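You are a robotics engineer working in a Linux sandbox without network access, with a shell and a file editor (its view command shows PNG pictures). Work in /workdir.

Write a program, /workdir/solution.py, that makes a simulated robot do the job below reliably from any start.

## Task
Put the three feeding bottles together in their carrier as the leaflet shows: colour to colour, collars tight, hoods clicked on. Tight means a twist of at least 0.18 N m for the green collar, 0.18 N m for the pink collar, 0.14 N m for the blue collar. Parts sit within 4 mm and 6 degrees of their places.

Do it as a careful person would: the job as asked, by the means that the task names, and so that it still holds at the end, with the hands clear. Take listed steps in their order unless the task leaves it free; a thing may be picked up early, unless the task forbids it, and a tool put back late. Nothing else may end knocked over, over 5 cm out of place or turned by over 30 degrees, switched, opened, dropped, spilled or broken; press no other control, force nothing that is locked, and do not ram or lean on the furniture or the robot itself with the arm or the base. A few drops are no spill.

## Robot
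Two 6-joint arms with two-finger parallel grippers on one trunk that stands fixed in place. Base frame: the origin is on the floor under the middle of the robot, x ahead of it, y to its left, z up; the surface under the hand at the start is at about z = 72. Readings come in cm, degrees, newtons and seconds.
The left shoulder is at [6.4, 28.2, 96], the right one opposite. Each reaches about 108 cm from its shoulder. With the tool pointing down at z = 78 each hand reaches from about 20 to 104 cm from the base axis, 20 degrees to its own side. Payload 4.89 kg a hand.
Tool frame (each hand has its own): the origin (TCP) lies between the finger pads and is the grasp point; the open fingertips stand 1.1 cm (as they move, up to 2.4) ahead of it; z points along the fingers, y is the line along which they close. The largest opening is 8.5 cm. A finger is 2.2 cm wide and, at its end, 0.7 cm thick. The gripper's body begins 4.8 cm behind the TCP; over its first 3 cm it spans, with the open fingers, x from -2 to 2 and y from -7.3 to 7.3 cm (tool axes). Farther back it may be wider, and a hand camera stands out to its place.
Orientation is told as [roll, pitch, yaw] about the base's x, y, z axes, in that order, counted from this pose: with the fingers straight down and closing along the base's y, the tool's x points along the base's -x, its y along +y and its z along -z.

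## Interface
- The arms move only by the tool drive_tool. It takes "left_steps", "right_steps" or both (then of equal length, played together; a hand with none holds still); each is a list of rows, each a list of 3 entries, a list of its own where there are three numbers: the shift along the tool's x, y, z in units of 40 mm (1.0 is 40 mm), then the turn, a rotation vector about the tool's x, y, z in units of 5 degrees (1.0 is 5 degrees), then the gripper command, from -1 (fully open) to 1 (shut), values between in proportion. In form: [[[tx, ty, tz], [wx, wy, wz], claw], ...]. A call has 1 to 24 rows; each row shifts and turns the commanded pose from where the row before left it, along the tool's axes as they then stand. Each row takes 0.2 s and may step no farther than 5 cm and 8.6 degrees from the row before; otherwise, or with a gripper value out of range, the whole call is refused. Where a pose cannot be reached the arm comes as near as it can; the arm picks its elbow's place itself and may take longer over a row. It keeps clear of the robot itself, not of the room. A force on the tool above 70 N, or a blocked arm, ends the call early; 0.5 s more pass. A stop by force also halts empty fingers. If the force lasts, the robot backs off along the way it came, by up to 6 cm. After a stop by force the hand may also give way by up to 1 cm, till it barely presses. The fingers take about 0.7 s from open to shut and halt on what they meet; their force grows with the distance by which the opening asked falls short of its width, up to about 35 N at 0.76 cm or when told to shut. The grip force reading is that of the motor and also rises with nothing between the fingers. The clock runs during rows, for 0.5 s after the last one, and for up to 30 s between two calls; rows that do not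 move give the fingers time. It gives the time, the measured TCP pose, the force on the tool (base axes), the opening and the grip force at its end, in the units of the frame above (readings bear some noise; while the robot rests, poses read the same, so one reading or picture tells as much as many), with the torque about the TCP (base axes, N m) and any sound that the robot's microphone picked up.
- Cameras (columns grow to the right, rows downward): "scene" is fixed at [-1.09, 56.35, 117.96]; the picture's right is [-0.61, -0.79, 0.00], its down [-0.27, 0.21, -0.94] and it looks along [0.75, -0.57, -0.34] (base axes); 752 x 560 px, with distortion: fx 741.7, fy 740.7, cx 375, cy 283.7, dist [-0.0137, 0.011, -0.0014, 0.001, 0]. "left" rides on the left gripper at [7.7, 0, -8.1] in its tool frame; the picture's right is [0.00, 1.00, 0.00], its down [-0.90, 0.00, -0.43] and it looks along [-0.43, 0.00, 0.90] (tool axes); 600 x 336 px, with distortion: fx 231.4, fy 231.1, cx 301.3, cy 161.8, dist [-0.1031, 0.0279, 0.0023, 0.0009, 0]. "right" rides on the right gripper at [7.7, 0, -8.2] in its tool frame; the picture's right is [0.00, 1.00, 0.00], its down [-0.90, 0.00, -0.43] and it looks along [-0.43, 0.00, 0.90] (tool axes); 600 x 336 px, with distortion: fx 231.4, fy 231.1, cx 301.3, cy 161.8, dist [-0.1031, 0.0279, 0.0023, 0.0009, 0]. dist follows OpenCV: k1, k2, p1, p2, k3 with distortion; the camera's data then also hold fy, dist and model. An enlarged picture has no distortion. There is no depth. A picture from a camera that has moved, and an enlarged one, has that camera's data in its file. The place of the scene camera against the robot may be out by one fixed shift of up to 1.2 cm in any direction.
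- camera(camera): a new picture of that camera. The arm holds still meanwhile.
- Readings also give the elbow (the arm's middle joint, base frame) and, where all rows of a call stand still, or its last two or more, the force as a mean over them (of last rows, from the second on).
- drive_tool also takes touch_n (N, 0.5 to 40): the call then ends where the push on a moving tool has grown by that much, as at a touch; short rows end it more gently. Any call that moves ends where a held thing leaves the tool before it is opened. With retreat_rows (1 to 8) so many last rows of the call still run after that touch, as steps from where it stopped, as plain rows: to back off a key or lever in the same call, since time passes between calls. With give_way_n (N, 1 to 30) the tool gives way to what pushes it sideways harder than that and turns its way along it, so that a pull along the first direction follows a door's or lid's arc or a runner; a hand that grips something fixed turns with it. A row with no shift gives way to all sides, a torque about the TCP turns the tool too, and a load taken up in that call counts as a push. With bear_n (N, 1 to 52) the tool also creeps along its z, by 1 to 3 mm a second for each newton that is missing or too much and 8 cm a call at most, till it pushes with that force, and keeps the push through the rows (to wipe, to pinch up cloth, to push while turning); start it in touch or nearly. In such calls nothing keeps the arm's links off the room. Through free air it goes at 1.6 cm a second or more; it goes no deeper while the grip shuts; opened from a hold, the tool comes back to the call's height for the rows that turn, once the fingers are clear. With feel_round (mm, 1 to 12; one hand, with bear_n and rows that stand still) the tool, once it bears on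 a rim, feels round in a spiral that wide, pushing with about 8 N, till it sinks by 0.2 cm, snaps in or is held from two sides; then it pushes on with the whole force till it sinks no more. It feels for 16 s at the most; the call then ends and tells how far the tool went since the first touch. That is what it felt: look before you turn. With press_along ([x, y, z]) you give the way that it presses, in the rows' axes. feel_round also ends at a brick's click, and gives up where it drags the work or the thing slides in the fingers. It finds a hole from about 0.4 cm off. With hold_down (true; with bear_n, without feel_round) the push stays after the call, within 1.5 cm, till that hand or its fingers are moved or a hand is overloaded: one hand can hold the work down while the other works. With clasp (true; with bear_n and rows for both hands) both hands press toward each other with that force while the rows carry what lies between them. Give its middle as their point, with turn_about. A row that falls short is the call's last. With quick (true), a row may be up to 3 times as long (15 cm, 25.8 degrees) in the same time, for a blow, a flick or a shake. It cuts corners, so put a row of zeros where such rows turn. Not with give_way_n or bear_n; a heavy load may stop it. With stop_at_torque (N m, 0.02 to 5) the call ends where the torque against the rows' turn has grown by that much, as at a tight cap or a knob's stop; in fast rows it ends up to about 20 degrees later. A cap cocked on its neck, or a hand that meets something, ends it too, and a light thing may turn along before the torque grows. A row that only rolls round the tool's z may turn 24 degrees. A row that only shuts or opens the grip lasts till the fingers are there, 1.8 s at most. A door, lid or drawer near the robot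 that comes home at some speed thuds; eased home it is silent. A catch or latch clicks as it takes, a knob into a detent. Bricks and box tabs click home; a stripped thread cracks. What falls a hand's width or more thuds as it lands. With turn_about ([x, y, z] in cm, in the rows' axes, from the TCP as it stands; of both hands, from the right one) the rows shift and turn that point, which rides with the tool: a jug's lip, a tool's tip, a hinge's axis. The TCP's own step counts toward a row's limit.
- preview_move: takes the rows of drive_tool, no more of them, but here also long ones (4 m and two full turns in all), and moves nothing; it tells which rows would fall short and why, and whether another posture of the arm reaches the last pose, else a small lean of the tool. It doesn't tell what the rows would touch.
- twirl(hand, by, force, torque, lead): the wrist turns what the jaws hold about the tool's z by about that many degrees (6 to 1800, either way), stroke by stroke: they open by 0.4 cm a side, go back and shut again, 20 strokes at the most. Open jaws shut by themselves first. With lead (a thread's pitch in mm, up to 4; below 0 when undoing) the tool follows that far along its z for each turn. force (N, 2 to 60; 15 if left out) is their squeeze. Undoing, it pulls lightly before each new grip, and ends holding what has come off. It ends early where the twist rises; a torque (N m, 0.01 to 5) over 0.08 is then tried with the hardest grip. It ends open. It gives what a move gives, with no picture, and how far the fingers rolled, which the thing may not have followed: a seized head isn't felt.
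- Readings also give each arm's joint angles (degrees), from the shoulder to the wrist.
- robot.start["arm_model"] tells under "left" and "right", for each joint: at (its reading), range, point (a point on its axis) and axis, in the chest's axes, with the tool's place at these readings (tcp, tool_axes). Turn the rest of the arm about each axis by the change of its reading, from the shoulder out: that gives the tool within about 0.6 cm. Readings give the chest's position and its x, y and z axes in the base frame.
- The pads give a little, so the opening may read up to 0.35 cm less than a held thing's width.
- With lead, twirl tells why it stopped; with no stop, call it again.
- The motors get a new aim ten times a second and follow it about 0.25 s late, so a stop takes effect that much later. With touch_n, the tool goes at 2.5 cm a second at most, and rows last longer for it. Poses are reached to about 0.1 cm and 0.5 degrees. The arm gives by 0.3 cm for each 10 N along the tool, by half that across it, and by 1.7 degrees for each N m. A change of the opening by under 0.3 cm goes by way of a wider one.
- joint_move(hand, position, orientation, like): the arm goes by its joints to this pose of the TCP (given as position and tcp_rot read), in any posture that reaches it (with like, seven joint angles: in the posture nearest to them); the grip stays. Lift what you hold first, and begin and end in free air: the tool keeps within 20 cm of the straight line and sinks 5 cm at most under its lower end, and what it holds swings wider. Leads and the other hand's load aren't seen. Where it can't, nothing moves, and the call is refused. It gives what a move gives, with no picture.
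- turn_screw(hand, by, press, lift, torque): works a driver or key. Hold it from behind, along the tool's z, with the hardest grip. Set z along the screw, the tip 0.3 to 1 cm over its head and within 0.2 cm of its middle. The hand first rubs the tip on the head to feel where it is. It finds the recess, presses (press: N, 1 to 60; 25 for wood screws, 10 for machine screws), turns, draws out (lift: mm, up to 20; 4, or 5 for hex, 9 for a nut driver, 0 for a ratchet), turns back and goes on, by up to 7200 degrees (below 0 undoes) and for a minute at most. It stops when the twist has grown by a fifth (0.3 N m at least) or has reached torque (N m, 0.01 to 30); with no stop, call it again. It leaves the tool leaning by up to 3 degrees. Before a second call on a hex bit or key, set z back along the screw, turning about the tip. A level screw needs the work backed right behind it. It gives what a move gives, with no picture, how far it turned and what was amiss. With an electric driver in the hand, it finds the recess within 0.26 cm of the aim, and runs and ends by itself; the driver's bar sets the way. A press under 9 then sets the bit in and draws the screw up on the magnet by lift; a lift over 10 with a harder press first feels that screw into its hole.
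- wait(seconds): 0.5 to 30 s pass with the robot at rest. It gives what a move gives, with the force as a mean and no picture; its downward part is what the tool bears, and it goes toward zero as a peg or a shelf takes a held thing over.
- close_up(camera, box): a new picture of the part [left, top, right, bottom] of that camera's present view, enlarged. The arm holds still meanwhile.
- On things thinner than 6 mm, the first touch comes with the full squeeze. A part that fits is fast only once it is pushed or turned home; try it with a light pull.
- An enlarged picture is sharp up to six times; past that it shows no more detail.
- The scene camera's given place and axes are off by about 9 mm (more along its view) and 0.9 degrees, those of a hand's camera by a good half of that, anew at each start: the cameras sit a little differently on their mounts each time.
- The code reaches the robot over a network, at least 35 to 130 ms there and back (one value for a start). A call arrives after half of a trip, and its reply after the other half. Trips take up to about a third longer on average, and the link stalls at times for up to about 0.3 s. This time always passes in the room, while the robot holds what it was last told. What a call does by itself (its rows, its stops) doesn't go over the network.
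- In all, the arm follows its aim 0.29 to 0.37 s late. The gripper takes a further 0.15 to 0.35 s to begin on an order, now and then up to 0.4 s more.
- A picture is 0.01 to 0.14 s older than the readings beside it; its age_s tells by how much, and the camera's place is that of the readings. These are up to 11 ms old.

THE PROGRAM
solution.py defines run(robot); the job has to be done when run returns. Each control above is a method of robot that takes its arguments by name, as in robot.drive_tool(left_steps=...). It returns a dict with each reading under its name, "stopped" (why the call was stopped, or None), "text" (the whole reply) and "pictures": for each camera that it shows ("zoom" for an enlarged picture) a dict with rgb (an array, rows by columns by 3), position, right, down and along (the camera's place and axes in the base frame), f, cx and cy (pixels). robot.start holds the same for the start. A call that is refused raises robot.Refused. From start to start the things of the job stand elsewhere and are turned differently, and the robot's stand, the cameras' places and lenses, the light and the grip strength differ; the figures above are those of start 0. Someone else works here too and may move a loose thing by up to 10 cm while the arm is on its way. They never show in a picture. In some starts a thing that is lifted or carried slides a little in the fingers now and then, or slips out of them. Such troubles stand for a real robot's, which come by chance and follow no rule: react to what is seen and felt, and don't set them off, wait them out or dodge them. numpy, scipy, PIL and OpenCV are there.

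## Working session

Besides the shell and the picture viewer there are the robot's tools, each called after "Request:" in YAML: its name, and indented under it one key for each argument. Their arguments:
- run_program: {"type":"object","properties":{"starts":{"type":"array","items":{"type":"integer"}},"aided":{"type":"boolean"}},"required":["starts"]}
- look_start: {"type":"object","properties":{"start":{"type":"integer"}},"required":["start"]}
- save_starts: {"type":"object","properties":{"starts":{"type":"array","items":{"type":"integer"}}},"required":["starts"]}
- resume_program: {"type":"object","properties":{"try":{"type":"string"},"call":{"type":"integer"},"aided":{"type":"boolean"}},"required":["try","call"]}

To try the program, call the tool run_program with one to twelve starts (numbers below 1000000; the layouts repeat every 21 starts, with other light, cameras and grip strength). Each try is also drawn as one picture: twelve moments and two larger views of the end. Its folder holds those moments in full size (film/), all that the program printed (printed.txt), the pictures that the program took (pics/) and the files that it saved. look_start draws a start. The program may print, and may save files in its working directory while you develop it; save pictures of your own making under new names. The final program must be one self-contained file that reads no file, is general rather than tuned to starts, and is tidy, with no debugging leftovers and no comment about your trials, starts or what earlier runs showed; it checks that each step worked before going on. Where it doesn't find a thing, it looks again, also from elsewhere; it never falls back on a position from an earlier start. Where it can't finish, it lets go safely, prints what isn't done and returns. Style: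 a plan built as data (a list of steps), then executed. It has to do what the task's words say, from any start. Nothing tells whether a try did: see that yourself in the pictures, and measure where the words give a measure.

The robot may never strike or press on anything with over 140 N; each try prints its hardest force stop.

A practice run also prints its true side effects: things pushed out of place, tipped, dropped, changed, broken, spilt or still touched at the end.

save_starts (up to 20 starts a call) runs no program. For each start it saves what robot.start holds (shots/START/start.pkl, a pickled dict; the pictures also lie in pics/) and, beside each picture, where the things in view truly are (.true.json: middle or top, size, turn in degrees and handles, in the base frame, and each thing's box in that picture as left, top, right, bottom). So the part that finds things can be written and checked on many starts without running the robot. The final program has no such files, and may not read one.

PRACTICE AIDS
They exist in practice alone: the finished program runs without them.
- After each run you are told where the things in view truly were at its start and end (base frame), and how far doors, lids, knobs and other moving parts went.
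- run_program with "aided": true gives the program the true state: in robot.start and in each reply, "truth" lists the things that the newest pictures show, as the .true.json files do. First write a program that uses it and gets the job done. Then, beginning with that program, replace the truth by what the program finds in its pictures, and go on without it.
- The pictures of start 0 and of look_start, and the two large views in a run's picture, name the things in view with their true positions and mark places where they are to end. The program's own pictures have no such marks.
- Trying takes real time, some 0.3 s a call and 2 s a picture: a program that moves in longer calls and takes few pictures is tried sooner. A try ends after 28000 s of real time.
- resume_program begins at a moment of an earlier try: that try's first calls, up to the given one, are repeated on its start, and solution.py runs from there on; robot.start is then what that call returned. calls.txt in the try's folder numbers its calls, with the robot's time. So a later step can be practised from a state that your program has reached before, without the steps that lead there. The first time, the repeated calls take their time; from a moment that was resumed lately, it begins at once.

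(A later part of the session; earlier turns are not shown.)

View /workdir/dev/o.png

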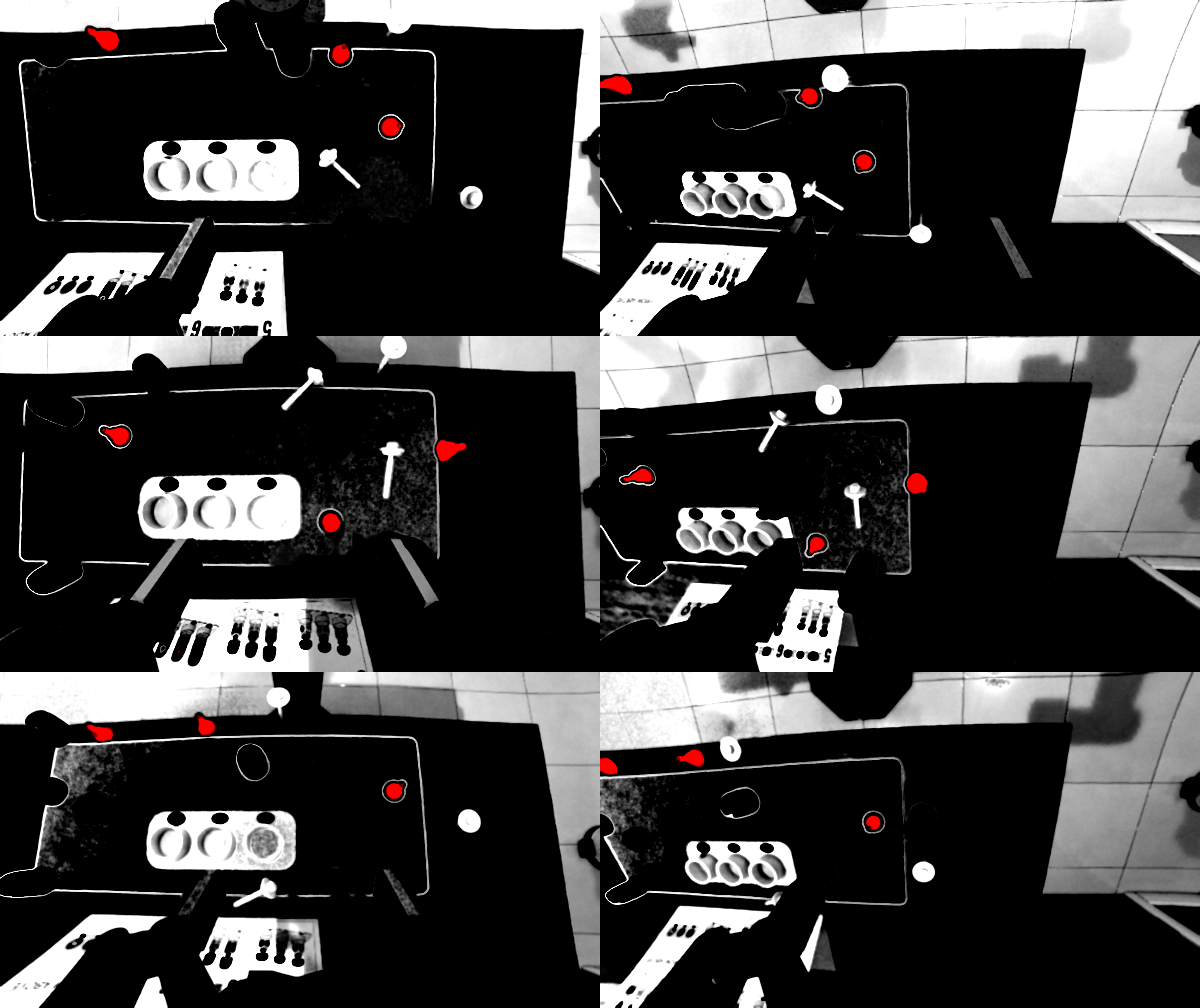

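```bash
cd /workdir && wc -l src/*.py && cat src/a_head.py src/b_shapes.py src/c_view.py
```

```text
   91 src/a_head.py
  231 src/b_shapes.py
  183 src/c_view.py
  130 src/d_body.py
  167 src/e_rig.py
   98 src/f_find.py
  107 src/g_detect.py
 1007 total
"""Puts three feeding bottles together in their carrier: bottles, vent tubes, teats, collars, hoods.

Lengths are in cm, in the robot's base frame. Every part is a solid of revolution; it is found by
fitting its outline to the pictures of the hand cameras, which are first calibrated on the carrier.
"""
from dataclasses import dataclass, field, replace
from functools import cache
from itertools import permutations, product

import cv2
import numpy as np
from scipy import ndimage
from scipy.spatial.distance import cdist
from scipy.spatial.transform import Rotation

UP = np.array([0.0, 0.0, 1.0])
HANDS = ("left", "right")
COLOURS = ("green", "pink", "blue")


def unit(v):
    v = np.asarray(v, float)
    return v / np.maximum(np.linalg.norm(v, axis=-1, keepdims=True), 1e-9)


def turn(axis, degrees):
    return Rotation.from_rotvec(unit(axis) * np.radians(degrees)).as_matrix()


def angle_between(a, b):
    return np.degrees(np.arccos(np.clip(unit(a) @ unit(b), -1, 1)))


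def turn_onto(a, b):
    """The shortest turn that takes direction a to direction b."""
    axis = np.cross(a, b)
    return turn(axis if np.linalg.norm(axis) > 1e-9 else across(a)[0], angle_between(a, b))


def across(axis):
    """Two unit vectors square to the axis and to each other."""
    first = unit(np.cross(axis, np.eye(3)[np.argmin(np.abs(axis))]))
    return first, np.cross(axis, first)


def heading(degrees):
    return np.array([np.cos(np.radians(degrees)), np.sin(np.radians(degrees)), 0.0])


def bearing(v):
    return np.degrees(np.arctan2(v[1], v[0]))


def apart(a, b):
    return np.linalg.norm(a - b)


class Trouble(Exception):
    """Something did not go as planned."""


@dataclass(eq=False)
class Pose:
    """A frame: its origin and, as columns, its axes."""
    at: np.ndarray
    axes: np.ndarray

    def place(self, local):
        return self.at + np.asarray(local) @ self.axes.T

    def local(self, points):
        return (points - self.at) @ self.axes

    def shifted(self, shift):
        return Pose(self.at + shift, self.axes)

    def backed(self, distance):
        return self.shifted(-distance * self.axes[:, 2])

    def turned(self, rotation, about):
        return Pose(about + rotation @ (self.at - about), rotation @ self.axes)

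    def carried(self, part):
        """Where a part is that is given in this frame."""
        return part.moved(self.axes, self.at)

    def relative(self, part):
        """The part as given in this frame."""
        return part.moved(self.axes.T, -self.at @ self.axes)


# ---------------------------------------------------------------- shapes

class Solid:
    """A solid of revolution, given by its half section (radius, height), drawn anticlockwise."""
    CELL, MARGIN = 0.025, 1.5

    def __init__(self, section, creases=()):
        self.section = np.array(section, float)
        self.creases = creases
        self.radius, self.height = self.section.max(axis=0)
        self.sides = np.roll(self.section, -1, axis=0) - self.section
        self.normals = unit(self.sides[:, ::-1] * [1, -1])
        size = np.ceil([(self.height + 2 * self.MARGIN) / self.CELL, (self.radius + self.MARGIN) / self.CELL])
        inside = np.zeros(size.astype(int), np.uint8)
        corners = np.round((self.section + [0, self.MARGIN]) / self.CELL * 16).astype(np.int32)
        cv2.fillPoly(inside, [corners], 1, shift=4)
        self.field = self.CELL * (ndimage.distance_transform_edt(1 - inside) - ndimage.distance_transform_edt(inside))
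        self.outlines = {}

    def distance(self, r, z):
        """Signed distance from the surface."""
        rows, columns = self.field.shape
        i, j = (z + self.MARGIN) / self.CELL + 0.5, r / self.CELL + 0.5
        i_in, j_in = np.clip(i, 0, rows - 1), np.minimum(j, columns - 1)
        return self.field[i_in.astype(int), j_in.astype(int)] + self.CELL * np.hypot(i - i_in, j - j_in)

    def outline(self, eye_r, eye_z):
        """The edges seen from (eye_r, 0, eye_z): points, tangents, surface normals, and whether
        each lies against the background."""
        step = 0.01 * np.hypot(eye_r, eye_z)
        key = (round(np.degrees(np.arctan2(eye_r, eye_z))), round(np.log(step) * 30))
        if key not in self.outlines:
            self.outlines[key] = self._trace(np.array([eye_r, 0.0, eye_z]))
        return self.outlines[key]

    def _trace(self, eye, spacing=0.3):
        def lift(rz, t):
            return np.stack(np.broadcast_arrays(rz[..., 0] * np.cos(t), rz[..., 0] * np.sin(t), rz[..., 1]), -1)

        found = []
        for i, (corner, side, normal) in enumerate(zip(self.section, self.sides, self.normals)):
            before = self.normals[i - 1]
            if corner[0] > 0:
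                t = np.linspace(0, 2 * np.pi, int(2 * np.pi * corner[0] / spacing) + 4, endpoint=False)
                points = lift(corner, t)
                faces = [np.sum(lift(n, t) * (eye - points), -1) > 0 for n in (before, normal)]
                convex = before[0] * normal[1] - before[1] * normal[0] > 0
                keep = (faces[0] ^ faces[1]) & convex | faces[0] & faces[1] & (i in self.creases)
                tangents = np.stack([-np.sin(t), np.cos(t), 0 * t], -1)
                found.append((points[keep], tangents[keep], lift(unit(before + normal), t)[keep]))
            if normal[0] > 0.05 and eye[0] > 1e-3:
                count = max(1, round(np.linalg.norm(side) / spacing))
                rz = corner + side * (np.arange(count)[:, None] + 0.5) / count
                cosine = (rz[:, 0] - normal[1] * (eye[2] - rz[:, 1]) / normal[0]) / eye[0]
                rz, t = rz[np.abs(cosine) < 1], np.arccos(cosine[np.abs(cosine) < 1])
                found += [(lift(rz, s), lift(unit(side), s), lift(normal, s)) for s in (t, -t)]
        points, tangents, normals = (np.concatenate(column) for column in zip(*found))
        rays = unit(eye - points)
        normals = unit(np.cross(rays, tangents) * np.sum(np.cross(rays, tangents) * normals, -1, keepdims=True))
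        steps = np.arange(0.15, np.hypot(self.height, 2 * self.radius), 0.1)[:, None, None]

        def meets(path):
            return (self.distance(np.hypot(path[..., 0], path[..., 1]), path[..., 2]) < 0).any(axis=0)

        outside = points + 0.06 * normals
        seen = ~meets(outside + steps * rays)
        free = ~meets(outside - (steps - 0.15) * rays)
        return points[seen], tangents[seen], normals[seen], free[seen]


SOLIDS = {
    "bottle": Solid([(0, 0), (2.4, 0), (2.6, 0.2), (2.6, 8.6), (2.3, 9.2), (1.8, 9.7), (1.82, 11.2), (1.47, 11.2),
                     (1.47, 9.6), (0, 9.6)], creases=(6, 7)),
    "tube": Solid([(0, 0), (0.34, 0), (0.34, 6.8), (1.02, 6.8), (1.3, 7.2), (1.3, 7.5), (1.8, 7.5), (1.8, 7.8),
                   (0.75, 7.8), (0.75, 8.55), (0.6, 8.7), (0, 8.7)], creases=(6, 7)),
    "teat": Solid([(0, 1.2), (0.85, 1.2), (0.85, 0), (1.8, 0), (1.8, 0.3), (1.26, 0.3), (1.26, 1.27), (1.08, 1.92),
                   (0.66, 2.35), (0.5, 2.9), (0.58, 3.5), (0.45, 4.0), (0, 4.0)], creases=(2, 4)),
    "collar": Solid([(1.95, 0), (2.52, 0), (2.52, 1.2), (2.2, 1.2), (2.2, 1.85), (2.08, 2.0), (1.35, 2.0), (1.35, 1.6),
                     (1.9, 1.6)], creases=(0, 6)),
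    "hood": Solid([(2.28, 0), (2.54, 0), (2.52, 1.0), (2.3, 3.7), (1.85, 4.75), (1.5, 5.0), (0, 5.0), (0, 4.7),
                   (1.7, 4.6), (2.1, 3.6)]),
    "cup": Solid([(0, 0), (3.13, 0), (3.13, 3.2), (2.88, 3.2), (2.68, 3.0), (2.68, 0.05), (0, 0.05)], creases=(2, 4)),
    "peg": Solid([(0, 0), (1.6, 0), (1.6, 0.3), (0.9, 0.3), (0.9, 4.5), (0.4, 4.5), (0.4, 0.5), (0, 0.5)], creases=(4, 5)),
}

# Weights on log red, green and blue that make a thing of each colour stand out from its surroundings.
TINTS = {"green": (-0.8, 1.3, -0.5), "pink": (0.7, -1.4, 0.7), "blue": (-0.9, 0.0, 0.9), "amber": (0.8, 0.0, -0.8),
         "white": (-0.2, 0.0, 0.9), "slate": (-0.9, 0.0, 0.8), "paper": (-0.7, 0.0, 1.0), "grey": (0.0, 0.0, 0.0)}


@dataclass(eq=False)
class Part:
    """A solid with the middle of its foot at foot and its axis pointing from foot to head."""
    kind: str
    colour: str
    foot: np.ndarray
    axis: np.ndarray = field(default_factory=UP.copy)
    score: float = 0.0

    @property
    def solid(self):
        return SOLIDS[self.kind]

    @property
    def middle(self):
        return self.at(self.solid.height / 2)

    @property
    def size(self):
        return np.hypot(self.solid.radius, self.solid.height / 2)

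    @property
    def tilt(self):
        return angle_between(self.axis, UP)

    @property
    def name(self):
        return f"{self.colour} {self.kind}"

    def at(self, height):
        return self.foot + height * self.axis

    def moved(self, rotation=np.eye(3), shift=0.0):
        return replace(self, foot=rotation @ self.foot + shift, axis=rotation @ self.axis)

    def distance(self, points):
        offset = points - self.foot
        z = offset @ self.axis
        return self.solid.distance(np.sqrt(np.maximum(np.einsum("...i,...i", offset, offset) - z * z, 0)), z)

    def outline(self, eye):
        """Edge points seen from eye, their outward normals, and whether each lies against the background."""
        z = (eye - self.foot) @ self.axis
        side = eye - self.at(z)
        r = np.linalg.norm(side)
        towards = side / r if r > 1e-6 else across(self.axis)[0]
        frame = np.array([towards, np.cross(self.axis, towards), self.axis])
        points, _, normals, free = self.solid.outline(r, z)
        return self.foot + points @ frame, normals @ frame, free

    def hides(self, points, eye):
        """Which of the points this part hides from eye."""
        rays = unit(eye - points)
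        along = np.sum((self.middle - points) * rays, -1)
        size = self.size
        near = (np.linalg.norm(points + along[:, None] * rays - self.middle, axis=-1) < size) & (along > -size)
        hidden = np.zeros(len(points), bool)
        if near.any():
            steps = np.maximum(along[near] + np.arange(-size, size, 0.2)[:, None], 0.3)
            hidden[near] = (self.distance(points[near] + steps[..., None] * rays[near]) < 0.05).any(axis=0)
        return hidden

    def surface(self, spacing=0.6):
        """Points spread over the outside."""
        first, second = across(self.axis)
        rings = []
        for corner, side in zip(self.solid.section, self.solid.sides):
            for r, z in corner + side * np.arange(0, 1, spacing / np.linalg.norm(side))[:, None]:
                t = np.linspace(0, 2 * np.pi, int(2 * np.pi * r / spacing) + 1, endpoint=False)[:, None]
                rings.append(self.at(z) + r * (np.cos(t) * first + np.sin(t) * second))
        return np.concatenate(rings)


@dataclass
class Dot:
    """One of the oval colour marks on the carrier."""
    colour: str
    foot: np.ndarray
    frame: np.ndarray
    kind = "dot"
    HALF_AXES = np.array([0.93, 1.5, 0.0])

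    def outline(self, eye):
        circle = np.array([heading(degrees) for degrees in range(0, 360, 8)])
        points = self.foot + circle * self.HALF_AXES @ self.frame.T
        outward = circle * self.HALF_AXES[[1, 0, 2]] @ self.frame.T
        normals = np.cross(np.cross(UP, outward), eye - points)
        return points, unit(normals), np.ones(len(points), bool)


@dataclass(eq=False)
class Slab:
    """A box that lies below its face; the face's middle and normal are the origin and z of pose."""
    kind: str
    colour: str
    pose: Pose
    extent: np.ndarray

    @property
    def middle(self):
        return self.pose.place([0, 0, -self.extent[2] / 2])

    @property
    def size(self):
        return np.linalg.norm(self.extent) / 2

    def distance(self, points):
        excess = np.abs((points - self.middle) @ self.pose.axes) - self.extent / 2
        return np.linalg.norm(np.maximum(excess, 0), axis=-1) + np.minimum(excess.max(axis=-1), 0)

    def outline(self, eye, spacing=1.0):
        points, tangents = [], []
        for out, sign in product((0, 1), (1, -1)):
            outward, along = sign * np.eye(3)[out], np.eye(3)[1 - out]
            flank_seen = self.pose.local(eye) @ outward > self.extent[out] / 2
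            for t in np.arange(2 - self.extent[1 - out] / 2, self.extent[1 - out] / 2 - 2, spacing):
                points.append((outward / 2 - UP * flank_seen) * self.extent + t * along)
                tangents.append(np.cross(UP, outward))
        points = self.pose.place(points)
        normals = np.cross(np.array(tangents) @ self.pose.axes.T, eye - points)
        return points, unit(normals), np.ones(len(points), bool)


@dataclass(eq=False)
class Carrier:
    """The origin of pose is on the floor of the middle cup and its x points away from the colour marks.
    colours run against its y."""
    pose: Pose
    colours: tuple
    PITCH, MARKS, RISE = 8.2, 4.5, 1.6

    def __post_init__(self):
        places = {colour: self.PITCH * (1 - i) for i, colour in enumerate(self.colours)}
        self.cups = {colour: Part("cup", "grey", self.pose.place([0, y, 0])) for colour, y in places.items()}
        self.dots = [Dot(colour, self.pose.place([-self.MARKS, y, 0.04]), self.pose.axes) for colour, y in places.items()]
        self.plate = Slab("plate", "white", Pose(self.pose.place([-0.6, 0, 0]), self.pose.axes), np.array([10.3, 27, 0.6]))

    def things(self):
        return [self.plate, *self.cups.values()]


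# ---------------------------------------------------------------- pictures

class Mount:
    """How a hand camera really sits, against its nominal place (a shift and a turn in its own axes),
    and the log colour in which it shows the grey board."""

    def __init__(self):
        self.shift, self.turn, self.grey = np.zeros(3), np.zeros(3), np.zeros(3)


class View:
    """A hand camera's picture, taken with the tool at that pose and the fingers that far open."""

    def __init__(self, picture, mount, tool, gap):
        self.rgb, self.mount, self.tool, self.gap = picture["rgb"], mount, tool, gap
        self.f = np.array([picture["f"], picture.get("fy", picture["f"])], float)
        self.centre = np.array([picture["cx"], picture["cy"]], float) - 0.5
        self.dist = np.array(picture.get("dist", np.zeros(5)), float)
        self.size = np.array(self.rgb.shape[1::-1])
        self.levels, self.masks = [np.log(self.rgb.astype(np.float32) + 12)], {}
        self.update()

    def update(self):
        """Takes up the mount's present calibration."""
        self.eye = self.tool.place(CAMERA.at + CAMERA.axes @ self.mount.shift)
        self.axes = self.tool.axes @ CAMERA.axes @ Rotation.from_rotvec(self.mount.turn).as_matrix()
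        self.cover = None

    def project(self, points):
        local = (points - self.eye) @ self.axes
        x, y = np.clip(np.moveaxis(local[..., :2] / np.maximum(local[..., 2:], 0.5), -1, 0), -4, 4)
        k1, k2, p1, p2, k3 = self.dist
        r2 = x * x + y * y
        gain = 1 + r2 * (k1 + r2 * (k2 + r2 * k3))
        bent = np.stack([x * gain + 2 * p1 * x * y + p2 * (r2 + 2 * x * x),
                         y * gain + p1 * (r2 + 2 * y * y) + 2 * p2 * x * y], -1)
        return np.where(((local[..., 2] > 0.5) & (r2 < 4))[..., None], bent * self.f + self.centre, -1e3)

    def rays(self, pixels):
        matrix = np.array([[self.f[0], 0, self.centre[0]], [0, self.f[1], self.centre[1]], [0, 0, 1]])
        flat = cv2.undistortPointsIter(np.array(pixels, float).reshape(-1, 1, 2), matrix, self.dist, None, None,
                                       (cv2.TERM_CRITERIA_COUNT, 30, 0))[:, 0]
        return unit(np.c_[flat, np.ones(len(flat))] @ self.axes.T)

    def on_level(self, pixels, z):
        rays = self.rays(pixels)
        return self.eye + rays * (z - self.eye[2]) / np.minimum(rays[:, 2:], -0.05)

    def pixel_size(self, point):
        return max((point - self.eye) @ self.axes[:, 2], 1.0) / self.f[0]

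    def locate(self, points):
        """The rows and columns of the points, and which of them are in the picture and not behind the gripper."""
        if self.cover is None:
            self.cover = gripper_cover(self)
        pixels = self.project(points)
        inside = np.all((pixels > 2) & (pixels < self.size - 3), axis=-1)
        u, v = np.moveaxis(np.where(inside[..., None], pixels + 0.5, 0).astype(int), -1, 0)
        return v, u, inside & ((points - self.eye) @ self.axes[:, 2] < self.cover[v, u])

    def shows(self, points):
        return self.locate(points)[2]

    def coloured(self, colour):
        """How much each pixel looks like that colour, from 0 to 1."""
        if colour not in self.masks:
            red, green, blue = np.moveaxis(cv2.GaussianBlur(self.levels[0], None, 0.6) - self.mount.grey, -1, 0)
            warm, greenish, light = red - blue, green - (red + blue) / 2, (red + green + blue) / 3
            ramps = {"green": [(greenish, 0.12, 0.22)], "pink": [(greenish, -0.1, -0.2)], "blue": [(warm, -0.14, -0.28)],
                     "amber": [(warm, 0.54, 0.68), (greenish, -0.05, 0.02)],
                     "white": [(warm, 0.02, 0.06), (warm, 0.28, 0.18), (np.abs(greenish), 0.08, 0.04), (light, -0.45, 0.1)]}
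            self.masks[colour] = np.prod([np.clip((x - none) / (full - none), 0, 1) for x, none, full in ramps[colour]], axis=0)
        return self.masks[colour]

    def sample(self, points, grain=0.0):
        """Log colours where the points (rows, columns, 3) fall, smoothed to about grain pixels."""
        level = int(np.clip(np.log2(max(grain, 1)), 0, 4))
        while len(self.levels) <= level:
            self.levels.append(cv2.pyrDown(self.levels[-1]))
        pixels = (self.project(points) / 2 ** level).astype(np.float32)
        return cv2.remap(self.levels[level], pixels, None, cv2.INTER_LINEAR, borderMode=cv2.BORDER_REPLICATE)


class Edges:
    """A part's predicted edges in one picture, with how much the picture looks like that edge at
    each offset along their normals."""
    STEPS = 24

    def __init__(self, part, view, reach, others=()):
        points, normals, free = part.outline(view.eye)
        seen = view.shows(points) & view.shows(points + 0.15 * normals)
        self.share = seen.mean() if len(seen) else 0.0
        for other in others:
            if seen.any():
                seen[seen] = ~other.hides(points[seen], view.eye)
        self.points, self.normals, self.free, self.view = points[seen], normals[seen], free[seen], view
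        self.count = int(seen.sum())
        if not self.count:
            return
        pixel = view.pixel_size(self.points.mean(axis=0))
        self.step = max(reach / self.STEPS, pixel / 2)
        self.blur = max(2 * self.step, pixel, 0.025)
        offsets = self.step * np.arange(-self.STEPS, self.STEPS + 1)
        colours = view.sample(self.points[:, None] + offsets[:, None] * self.normals[:, None], self.blur / pixel)
        sigma = self.blur / self.step
        fall = -ndimage.gaussian_filter1d(colours, sigma, axis=1, order=1, mode="nearest") * sigma * 3.0
        plain = np.hypot(0.7 * fall.mean(-1), 1.5 * fall.std(-1))
        signed = fall @ np.array(TINTS[part.colour], np.float32)
        mix = {"grey": 1.0, "white": 0.35}.get(part.colour, 0.15)
        weight = np.where(self.free, mix, 1.0)[:, None] if part.kind != "dot" else 0.0
        self.strength = weight * plain + (1 - weight) * signed
        self.likeness = np.tanh(self.strength / 0.2) * np.where(self.free, 1.0, 0.5)[:, None]

    def nearest(self, expected, spread):
        """The offset of the likeliest edge about each expected offset, and its weight."""
        s = self.strength
        index = np.arange(1, s.shape[1] - 1)
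        peak = (s[:, 1:-1] >= s[:, :-2]) & (s[:, 1:-1] > s[:, 2:])
        miss = ((index - self.STEPS) * self.step - expected[:, None]) / max(spread, 1.5 * self.step)
        merit = np.where(peak, np.maximum(self.likeness[:, 1:-1], 0), 0) * np.exp(-0.5 * miss ** 2)
        best, rows = merit.argmax(axis=1) + 1, np.arange(len(s))
        a, b, c = s[rows, best - 1], s[rows, best], s[rows, best + 1]
        vertex = np.clip(0.5 * (a - c) / np.minimum(a - 2 * b + c, -1e-9), -0.5, 0.5)
        return (best + vertex - self.STEPS) * self.step, merit.max(axis=1)


def best_change(edges, slopes, spread, stiffness, pull=0.0, search=True, widths=(2.0, 1.5, 1.0, 1.0)):
    """The change of the unknowns that lays the edges on the pictures. slopes tells how each edge
    point's offset depends on them; spread is how far each may be off; stiffness and pull state a
    quadratic prior. Returns the change and the mean likeness reached."""
    slope = np.concatenate(slopes)
    step = np.concatenate([np.full(e.count, e.step) for e in edges])
    likeness = np.concatenate([e.likeness for e in edges])
    rows = np.arange(len(slope))

    def merit(changes, use=rows):
        index = np.rint(changes @ slope[use].T / step[use]).astype(int) + Edges.STEPS
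        return likeness[use, np.clip(index, 0, 2 * Edges.STEPS)].mean(axis=-1)

    change = np.zeros(slope.shape[1])
    if search:
        random, use = np.random.default_rng(0), rows[::1 + len(rows) // 500]
        shape = np.linalg.cholesky(np.linalg.inv(np.diag(1 / np.square(spread)) + stiffness))
        change = shape @ shape.T @ (pull + change)
        for scale in (1.0, 0.6, 0.35, 0.2):
            trials = change + scale * np.r_[np.zeros((1, len(change))), random.normal(size=(300, len(change)))] @ shape.T
            cost = 0.5 * np.sum(trials @ stiffness * trials, axis=1) - trials @ (pull + 0 * change)
            change = trials[np.argmax(merit(trials, use) - 0.003 * cost)]
    for width in widths:
        found = [e.nearest(s @ change, width * e.blur) for e, s in zip(edges, slopes)]
        offset, weight = (np.concatenate(column) for column in zip(*found))
        weight = weight / np.concatenate([np.full(e.count, 2 * e.blur) for e in edges]) ** 2
        normal = slope.T @ (weight[:, None] * slope) + stiffness + np.diag(0.1 / np.square(spread))
        change = np.linalg.solve(normal, slope.T @ (weight * offset) + pull)
    return change, float(merit(change))


def fit(part, views, reaches, others=(), lean=10.0, prior=None):
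    """The part moved so that its edges lie on those in the views, searching as far as each of the
    reaches in turn. lean is how many degrees its axis may be off; prior(part) gives further
    (direction, point, distance, tolerance) conditions on where points of it lie."""
    for stage, reach in enumerate(reaches):
        edges = [e for e in (Edges(part, view, reach, others) for view in views) if e.count > 8]
        if not edges:
            return replace(part, score=0.0)
        middle, turns = part.middle, np.array(across(part.axis)).T

        def slope(points, normals):
            return np.c_[normals, np.cross(points - middle, normals) @ turns]

        stiffness, pull = np.zeros((5, 5)), np.zeros(5)
        for direction, point, distance, tolerance in prior(part) if prior else ():
            row = slope(point[None], direction[None])[0]
            stiffness += np.outer(row, row) / tolerance ** 2
            pull += row * (distance - point @ direction) / tolerance ** 2
        spread = np.array([0.4 * reach] * 3 + [np.radians(lean) * reach / reaches[0]] * 2)
        change, score = best_change(edges, [slope(e.points, e.normals) for e in edges], spread, stiffness, pull,
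                                    search=stage == 0 or reach > 0.3)
        axis = Rotation.from_rotvec(turns @ change[3:]).apply(part.axis)
        part = replace(part, foot=middle + change[:3] - axis * part.solid.height / 2, axis=axis, score=score)
    return part
```

```bash
cd /workdir && cat src/d_body.py src/e_rig.py
```

```text
# ---------------------------------------------------------------- the robot's body

OPEN = 8.5
SIDE = {"left": 1, "right": -1}
CAMERA = Pose(np.array([7.69, 0.0, -8.12]), turn([0, 1, 0], -25.5) @ turn(UP, 90))


def fingertip(gap):
    """How far the fingertips stand ahead of the TCP."""
    return np.sqrt(5.715 ** 2 - (3.73 - (OPEN - gap) / 2) ** 2) - 3.23


def balls(corner, edges, radius, spacing):
    """Balls (x, y, z, radius) that fill the box spanned by the edges from the corner."""
    points = np.array([corner], float)
    for edge in np.array(edges, float):
        shares = np.linspace(0, 1, int(np.ceil(np.linalg.norm(edge) / spacing)) + 1)
        points = (points[:, None] + shares[:, None] * edge).reshape(-1, 3)
    return np.c_[points, np.full(len(points), radius)]


@cache
def gripper(gap):
    """The gripper's pieces in the tool frame, each as balls; the first two are the finger pads."""
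    half, tip = gap / 2, fingertip(gap)
    joint, elbow = np.array([0, half + 0.8, tip - 4.3]), np.array([0, half + 2.6, tip - 5.0])
    knuckle = np.array([0, np.interp(gap, [1.2, 5.2, 8.5], [5.8, 6.2, 6.6]), np.interp(gap, [1.2, 5.2, 8.5], [-6.6, -7.7, -8.7])])
    root, motor = np.array([0, 1.3, -7.7]), np.array([0, 3.1, -8.4])

    def link(a, b, width):
        return balls(a - [width, 0, 0], [b - a, (2 * width, 0, 0)], 0.65, 0.9)

    finger = [balls((-0.85, half + 0.36, tip - 0.3), [(1.7, 0, 0), (0, 0, -3.2)], 0.36, 0.6),
              balls((-0.7, half + 0.9, tip - 1.05), [(1.4, 0, 0), (0, 0, -2.7)], 0.5, 0.7),
              link(joint, root, 1.3), link(joint, elbow, 0.8), link(elbow, knuckle, 0.8), link(knuckle, motor, 0.8)]
    return [piece * [1, side, 1, 1] for piece in finger for side in (1, -1)] + [
        balls((-1.0, -1.8, -5.7), [(2.0, 0, 0), (0, 3.6, 0)], 0.95, 1.0),
        balls((0, -2.4, -8.0), [(0, 4.8, 0)], 2.1, 1.6),
        balls((-4.5, -0.6, -9.1), [(0, 1.2, 0), (0, 0, -2.2)], 1.0, 1.2),
        balls((7.4, -1.5, -9.0), [(1.7, 0, 0), (0, 3.0, 0), (0, 0, -1.7)], 1.0, 1.7),
        balls((3.8, 0, -12.0), [(3.2, 0, 1.4)], 1.6, 1.6),
        balls((0, 0, -12.2), [(0, 0, -12.0)], 4.2, 3.0)]


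@dataclass
class Posture:
    """How an arm stands at a tool pose. spare is how many degrees are left to the nearest joint's end."""
    roll: float
    spare: float
    links: np.ndarray


def arm_plane(hand, at, pointing):
    """The shoulder, the wrist, the normal of the arm's plane, and the axis of the second wrist joint."""
    shoulder, wrist = np.array([6.0, 42.0 * SIDE[hand], 96.0]), at - 24.2 * pointing
    out = np.hypot(*(wrist - shoulder)[:2])
    normal = heading(bearing(wrist - shoulder) + SIDE[hand] * np.degrees(np.arcsin(13.4 / max(out, 13.4))) + 90)
    return shoulder, wrist, normal, unit(np.cross(pointing, normal))


def posture(hand, pose):
    shoulder, wrist, normal, axis = arm_plane(hand, pose.at, pose.axes[:, 2])
    forward, bend = np.cross(normal, UP), wrist - 10.0 * axis
    out, rise = (bend - shoulder) @ forward, (bend - shoulder)[2]
    cosine = (out ** 2 + rise ** 2 - 42.5 ** 2 - 39.2 ** 2) / (2 * 42.5 * 39.2)
    fold = np.arccos(np.clip(cosine, -1, 1))
    lift = np.arctan2(out, rise) - np.arctan2(39.2 * np.sin(fold), 42.5 + 39.2 * np.cos(fold))
    pitch = np.degrees(lift + fold + np.arctan2(axis[2], axis @ forward))
    roll = np.degrees(np.arctan2(axis @ pose.axes[:, 1], -axis @ pose.axes[:, 0]))
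    swing = angle_between(pose.axes[:, 2], normal)
    spare = min(175 - abs(roll), np.degrees(fold) - 15, 164 - np.degrees(fold), 273 - pitch, pitch + 66,
                95 + np.degrees(lift), swing - 10, 170 - swing, np.hypot(*(wrist - shoulder)[:2]) - 18)
    elbow = shoulder + 42.5 * (np.sin(lift) * forward + np.cos(lift) * UP)
    end = bend + SIDE[hand] * 13.4 * normal
    links = [balls(wrist + 2 * axis, [-14.5 * axis], 4.6, 3.7), balls(bend, [(end - bend) * 1.1], 4.6, 3.7),
             balls(end, [elbow - end], 4.8, 5.0)]
    return Posture(roll, spare, np.concatenate(links))


def glide(hand, start, goal, step=4.5, degrees=7.5):
    """Poses from just after start up to goal, along a straight line and within the wrist's roll."""
    rolls = [posture(hand, pose).roll for pose in (start, goal)]
    count = int(np.ceil(max(apart(start.at, goal.at) / step, 1e-3)))
    while True:
        poses = [start]
        for share in np.arange(1, count + 1) / count:
            at = start.at + share * (goal.at - start.at)
            pointing = unit(start.axes[:, 2] + share * (goal.axes[:, 2] - start.axes[:, 2]))
            x = turn(pointing, rolls[0] + share * (rolls[1] - rolls[0])) @ -arm_plane(hand, at, pointing)[3]
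            poses.append(Pose(at, np.array([x, np.cross(pointing, x), pointing]).T))
        turns = Rotation.from_matrix([a.axes.T @ b.axes for a, b in zip(poses, poses[1:])]).magnitude()
        if np.degrees(turns.max()) <= degrees or count > 200:
            return poses[1:]
        count = int(np.ceil(count * np.degrees(turns.max()) / degrees))


def hull(hand, pose, gap, load=None):
    """The gripper, the arm up to the elbow and what the fingers hold, as balls in the base frame."""
    pieces = gripper(round(gap, 1)) + ([np.pad(load.surface(1.2), ((0, 0), (0, 1)))] if load else [])
    local = np.concatenate(pieces)
    return np.r_[np.c_[pose.place(local[:, :3]), local[:, 3]], posture(hand, pose).links]


def distance_between(first, second):
    """The least distance between two sets of balls."""
    return (cdist(first[:, :3], second[:, :3]) - first[:, 3:] - second[:, 3]).min()


def camera_pose(eye, target, yaw):
    """The tool pose whose camera looks from eye at target, with the fingers on the side of the heading yaw."""
    along = unit(target - eye)
    right = unit(heading(yaw + 90) - along * (heading(yaw + 90) @ along))
    axes = np.array([right, np.cross(along, right), along]).T @ CAMERA.axes.T
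    return Pose(eye - axes @ CAMERA.at, axes)


def gripper_cover(view):
    """The depth at which the gripper blocks each pixel of its own camera."""
    cover = np.full(view.rgb.shape[:2], np.inf, np.float32)
    spokes = np.array([v for v in np.ndindex(3, 3, 3) if v != (1, 1, 1)]) - 1.0
    for piece in gripper(round(view.gap, 1))[:14]:
        points = view.tool.place(piece[:, None, :3] + (piece[:, None, 3:] + 0.1) * unit(spokes)).reshape(-1, 3)
        pixels = view.project(points)
        valid = pixels[:, 0] != -1e3
        if valid.sum() > 2:
            mask = cv2.fillConvexPoly(np.zeros(cover.shape, np.uint8), cv2.convexHull(pixels[valid].astype(np.int32)), 1)
            np.minimum(cover, ((points[valid] - view.eye) @ view.axes[:, 2]).min(), out=cover, where=mask > 0)
    return cover


# ---------------------------------------------------------------- moving

TOOL_DOWN = np.diag([-1.0, 1.0, -1.0])
PARKED = {hand: Pose(np.array([42.0, 55.0 * SIDE[hand], 106.0]), TOOL_DOWN) for hand in HANDS}
ROOMY = 2.5


class World:
    """What is known of the things on the table."""

    def __init__(self):
        self.table = 72.0
        self.fixed = [Slab("trunk", "grey", Pose(np.array([-5.0, 0.0, 115.0]), np.eye(3)), np.array([36.0, 50.0, 115.0]))]
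        self.carrier = self.board = None
        self.loose, self.mounted = [], []

    def things(self):
        return self.fixed + (self.carrier.things() if self.carrier else []) + self.loose + self.mounted

    def room(self, spheres, ignore=()):
        """The least distance of the spheres from anything, up to a little over ROOMY."""
        points, radii = spheres[:, :3], spheres[:, 3]
        least = min((points[:, 2] - radii).min() - self.table, ROOMY + 0.5)
        things = [thing for thing in self.things() if thing not in ignore]
        near = cdist([thing.middle for thing in things], points) - radii < [[thing.size + ROOMY] for thing in things]
        for thing, close in zip(things, near):
            if close.any():
                least = min(least, (thing.distance(points[close]) - radii[close]).min())
        return least

    def ground(self, points):
        """The height of the board or the table under the points."""
        over = np.all(np.abs(self.board.pose.local(points)[..., :2]) < self.board.extent[:2] / 2, axis=-1)
        return np.where(over, self.board.pose.at[2], self.table)

    def loose_top(self):
        """The height under which a loose thing may stand anywhere."""
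        return max([part.surface()[:, 2].max() for part in self.loose], default=self.table)


class Arm:
    """One arm: its readings, the pose and opening last asked of it, and what it holds (in the tool frame)."""

    def __init__(self, name, start):
        self.name, self.mount, self.lens, self.load = name, Mount(), start["pictures"][name], None
        self.read(start)
        self.aim, self.asked = self.pose, OPEN

    def read(self, reply):
        turned = Rotation.from_euler("xyz", reply[f"{self.name}_tcp_rot"], degrees=True).as_matrix()
        self.pose = Pose(np.array(reply[f"{self.name}_position"], float), turned @ TOOL_DOWN)
        self.gap = reply[f"{self.name}_finger_gap"]
        self.force, self.moment = np.array(reply[f"{self.name}_ft_force"]), np.array(reply[f"{self.name}_moment"])

    def hull(self, pose=None):
        return hull(self.name, pose or self.pose, max(self.gap, self.asked), self.load)


class Rig:
    """The robot's arms and cameras."""

    def __init__(self, robot, world):
        self.robot, self.world = robot, world
        self.arms = [Arm(hand, robot.start) for hand in HANDS]
        self.reply = robot.start

    def other(self, arm):
        return self.arms[1 - self.arms.index(arm)]

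    def drive(self, arm, poses, **options):
        """Plays the poses, one to a row. Tells whether the move was stopped."""
        for first in range(0, len(poses), 24):
            rows, claw = [], 1 - 2 * arm.asked / OPEN
            for pose in poses[first:first + 24]:
                twist = Rotation.from_matrix(arm.aim.axes.T @ pose.axes).as_rotvec(degrees=True)
                rows.append([(arm.aim.local(pose.at) / 4).tolist(), (twist / 5).tolist(), float(claw)])
                arm.aim = pose
            self.reply = self.robot.drive_tool(**{f"{arm.name}_steps": rows}, **options)
            for each in self.arms:
                each.read(self.reply)
            if self.reply["stopped"]:
                arm.aim = arm.pose
                return True
        return False

    def shift(self, arm, goal, step=2.0, rest=1, **options):
        """Goes straight to the goal and rests there for some rows. Tells whether the move was stopped."""
        return self.drive(arm, glide(arm.name, arm.aim, goal, step) + [goal] * rest, **options)

    def settle(self, arm, goal, tolerance=0.04):
        """Takes out what is left between the tool, which is in free air, and the goal."""
        for _ in range(4):
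            if apart(arm.pose.at, goal.at) < tolerance and np.abs(arm.pose.axes - goal.axes).max() < 0.006:
                return
            arm.aim = arm.pose
            if self.shift(arm, goal):
                raise Trouble(f"the {arm.name} hand was stopped")

    def grip(self, arm, gap):
        arm.asked = float(np.clip(gap, 0, OPEN))
        self.drive(arm, [arm.aim])

    def room(self, arm, poses):
        """The least distance of the arm, at these poses, from the things and from the other arm."""
        if min(posture(arm.name, pose).spare for pose in poses) < 0:
            return -np.inf
        hulls, other = [arm.hull(pose) for pose in poses], self.other(arm).hull()
        return min(self.world.room(np.concatenate(hulls)), *(distance_between(each, other) for each in hulls))

    def route(self, arm, goal):
        """The lowest free way to the goal: up, across and down."""
        ends = (arm.aim, goal)
        wanted = [min(self.room(arm, [end]) - 0.3, ROOMY - 1) for end in ends]
        floor = self.world.loose_top() + 1 if apart(goal.at[:2], arm.aim.at[:2]) > 5 else self.world.table
        ways = []
        for height in np.arange(min(end.at[2] for end in ends), 122, 3.0):
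            above = [end.shifted(UP * max(height - end.at[2], 0)) for end in ends]
            legs = [glide(arm.name, a, b) for a, b in zip((ends[0], *above), (*above, goal))]
            crossing = above[:1] + legs[1]
            lowest = min((spheres[:, 2] - spheres[:, 3]).min() for spheres in map(arm.hull, crossing))
            if lowest < floor:
                continue
            rooms = np.array([self.room(arm, poses) for poses in (legs[0], crossing, legs[2])])
            path = [pose for leg, rise in zip(legs, (above[0].at[2] - ends[0].at[2], 1, above[1].at[2] - goal.at[2]))
                    if rise > 0 for pose in leg + leg[-1:]]
            if np.all(rooms >= [wanted[0], ROOMY, wanted[1]]):
                return path
            ways.append((rooms.min(), path))
        room, path = max(ways, key=lambda way: way[0], default=(-np.inf, None))
        if room < max(min(0.2, *wanted), -1.0):
            raise Trouble(f"the {arm.name} hand has no free way")
        return path

    def travel(self, arm, goal, gap=None, alone=True):
        """Goes to the goal through free air, with the other arm parked if alone."""
        other = self.other(arm)
        if alone and apart(other.aim.at, PARKED[other.name].at) > 1:
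            self.travel(other, PARKED[other.name], alone=False)
        if gap is not None:
            arm.asked = gap
        if self.drive(arm, self.route(arm, goal)):
            raise Trouble(f"the {arm.name} hand was stopped on its way")
        if apart(arm.pose.at, goal.at) > 1:
            arm.aim = arm.pose
            raise Trouble(f"the {arm.name} hand fell short")

    def view_from(self, arm, eye, target, yaw):
        """Takes the camera to eye or, failing that, to the nearest free place toward the robot or higher up."""
        for back, rise in sorted(product(range(0, 25, 4), range(0, 17, 4)), key=sum):
            goal = camera_pose(eye + [-back, 0, rise], target, yaw)
            if self.world.room(arm.hull(goal)) >= ROOMY and posture(arm.name, goal).spare > 10:
                return self.travel(arm, goal)
        raise Trouble(f"the {arm.name} camera has no place to look from")

    def look(self, arm, target=None, radius=None):
        """A picture from the arm's camera; with a target, enlarged to show that radius about it."""
        if target is None:
            picture = self.robot.camera(camera=arm.name)["pictures"][arm.name]
        else:
            whole = View(arm.lens, arm.mount, arm.pose, arm.gap)
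            half = whole.size / 2 * np.clip(2 * radius / whole.pixel_size(target) / whole.size[1], 1 / 6, 1)
            middle = np.clip(whole.project(target), half, whole.size - half)
            box = np.r_[middle - half, middle + half].astype(int).tolist()
            picture = self.robot.close_up(camera=arm.name, box=box)["pictures"]["zoom"]
        return View(picture, arm.mount, arm.pose, arm.gap)
```

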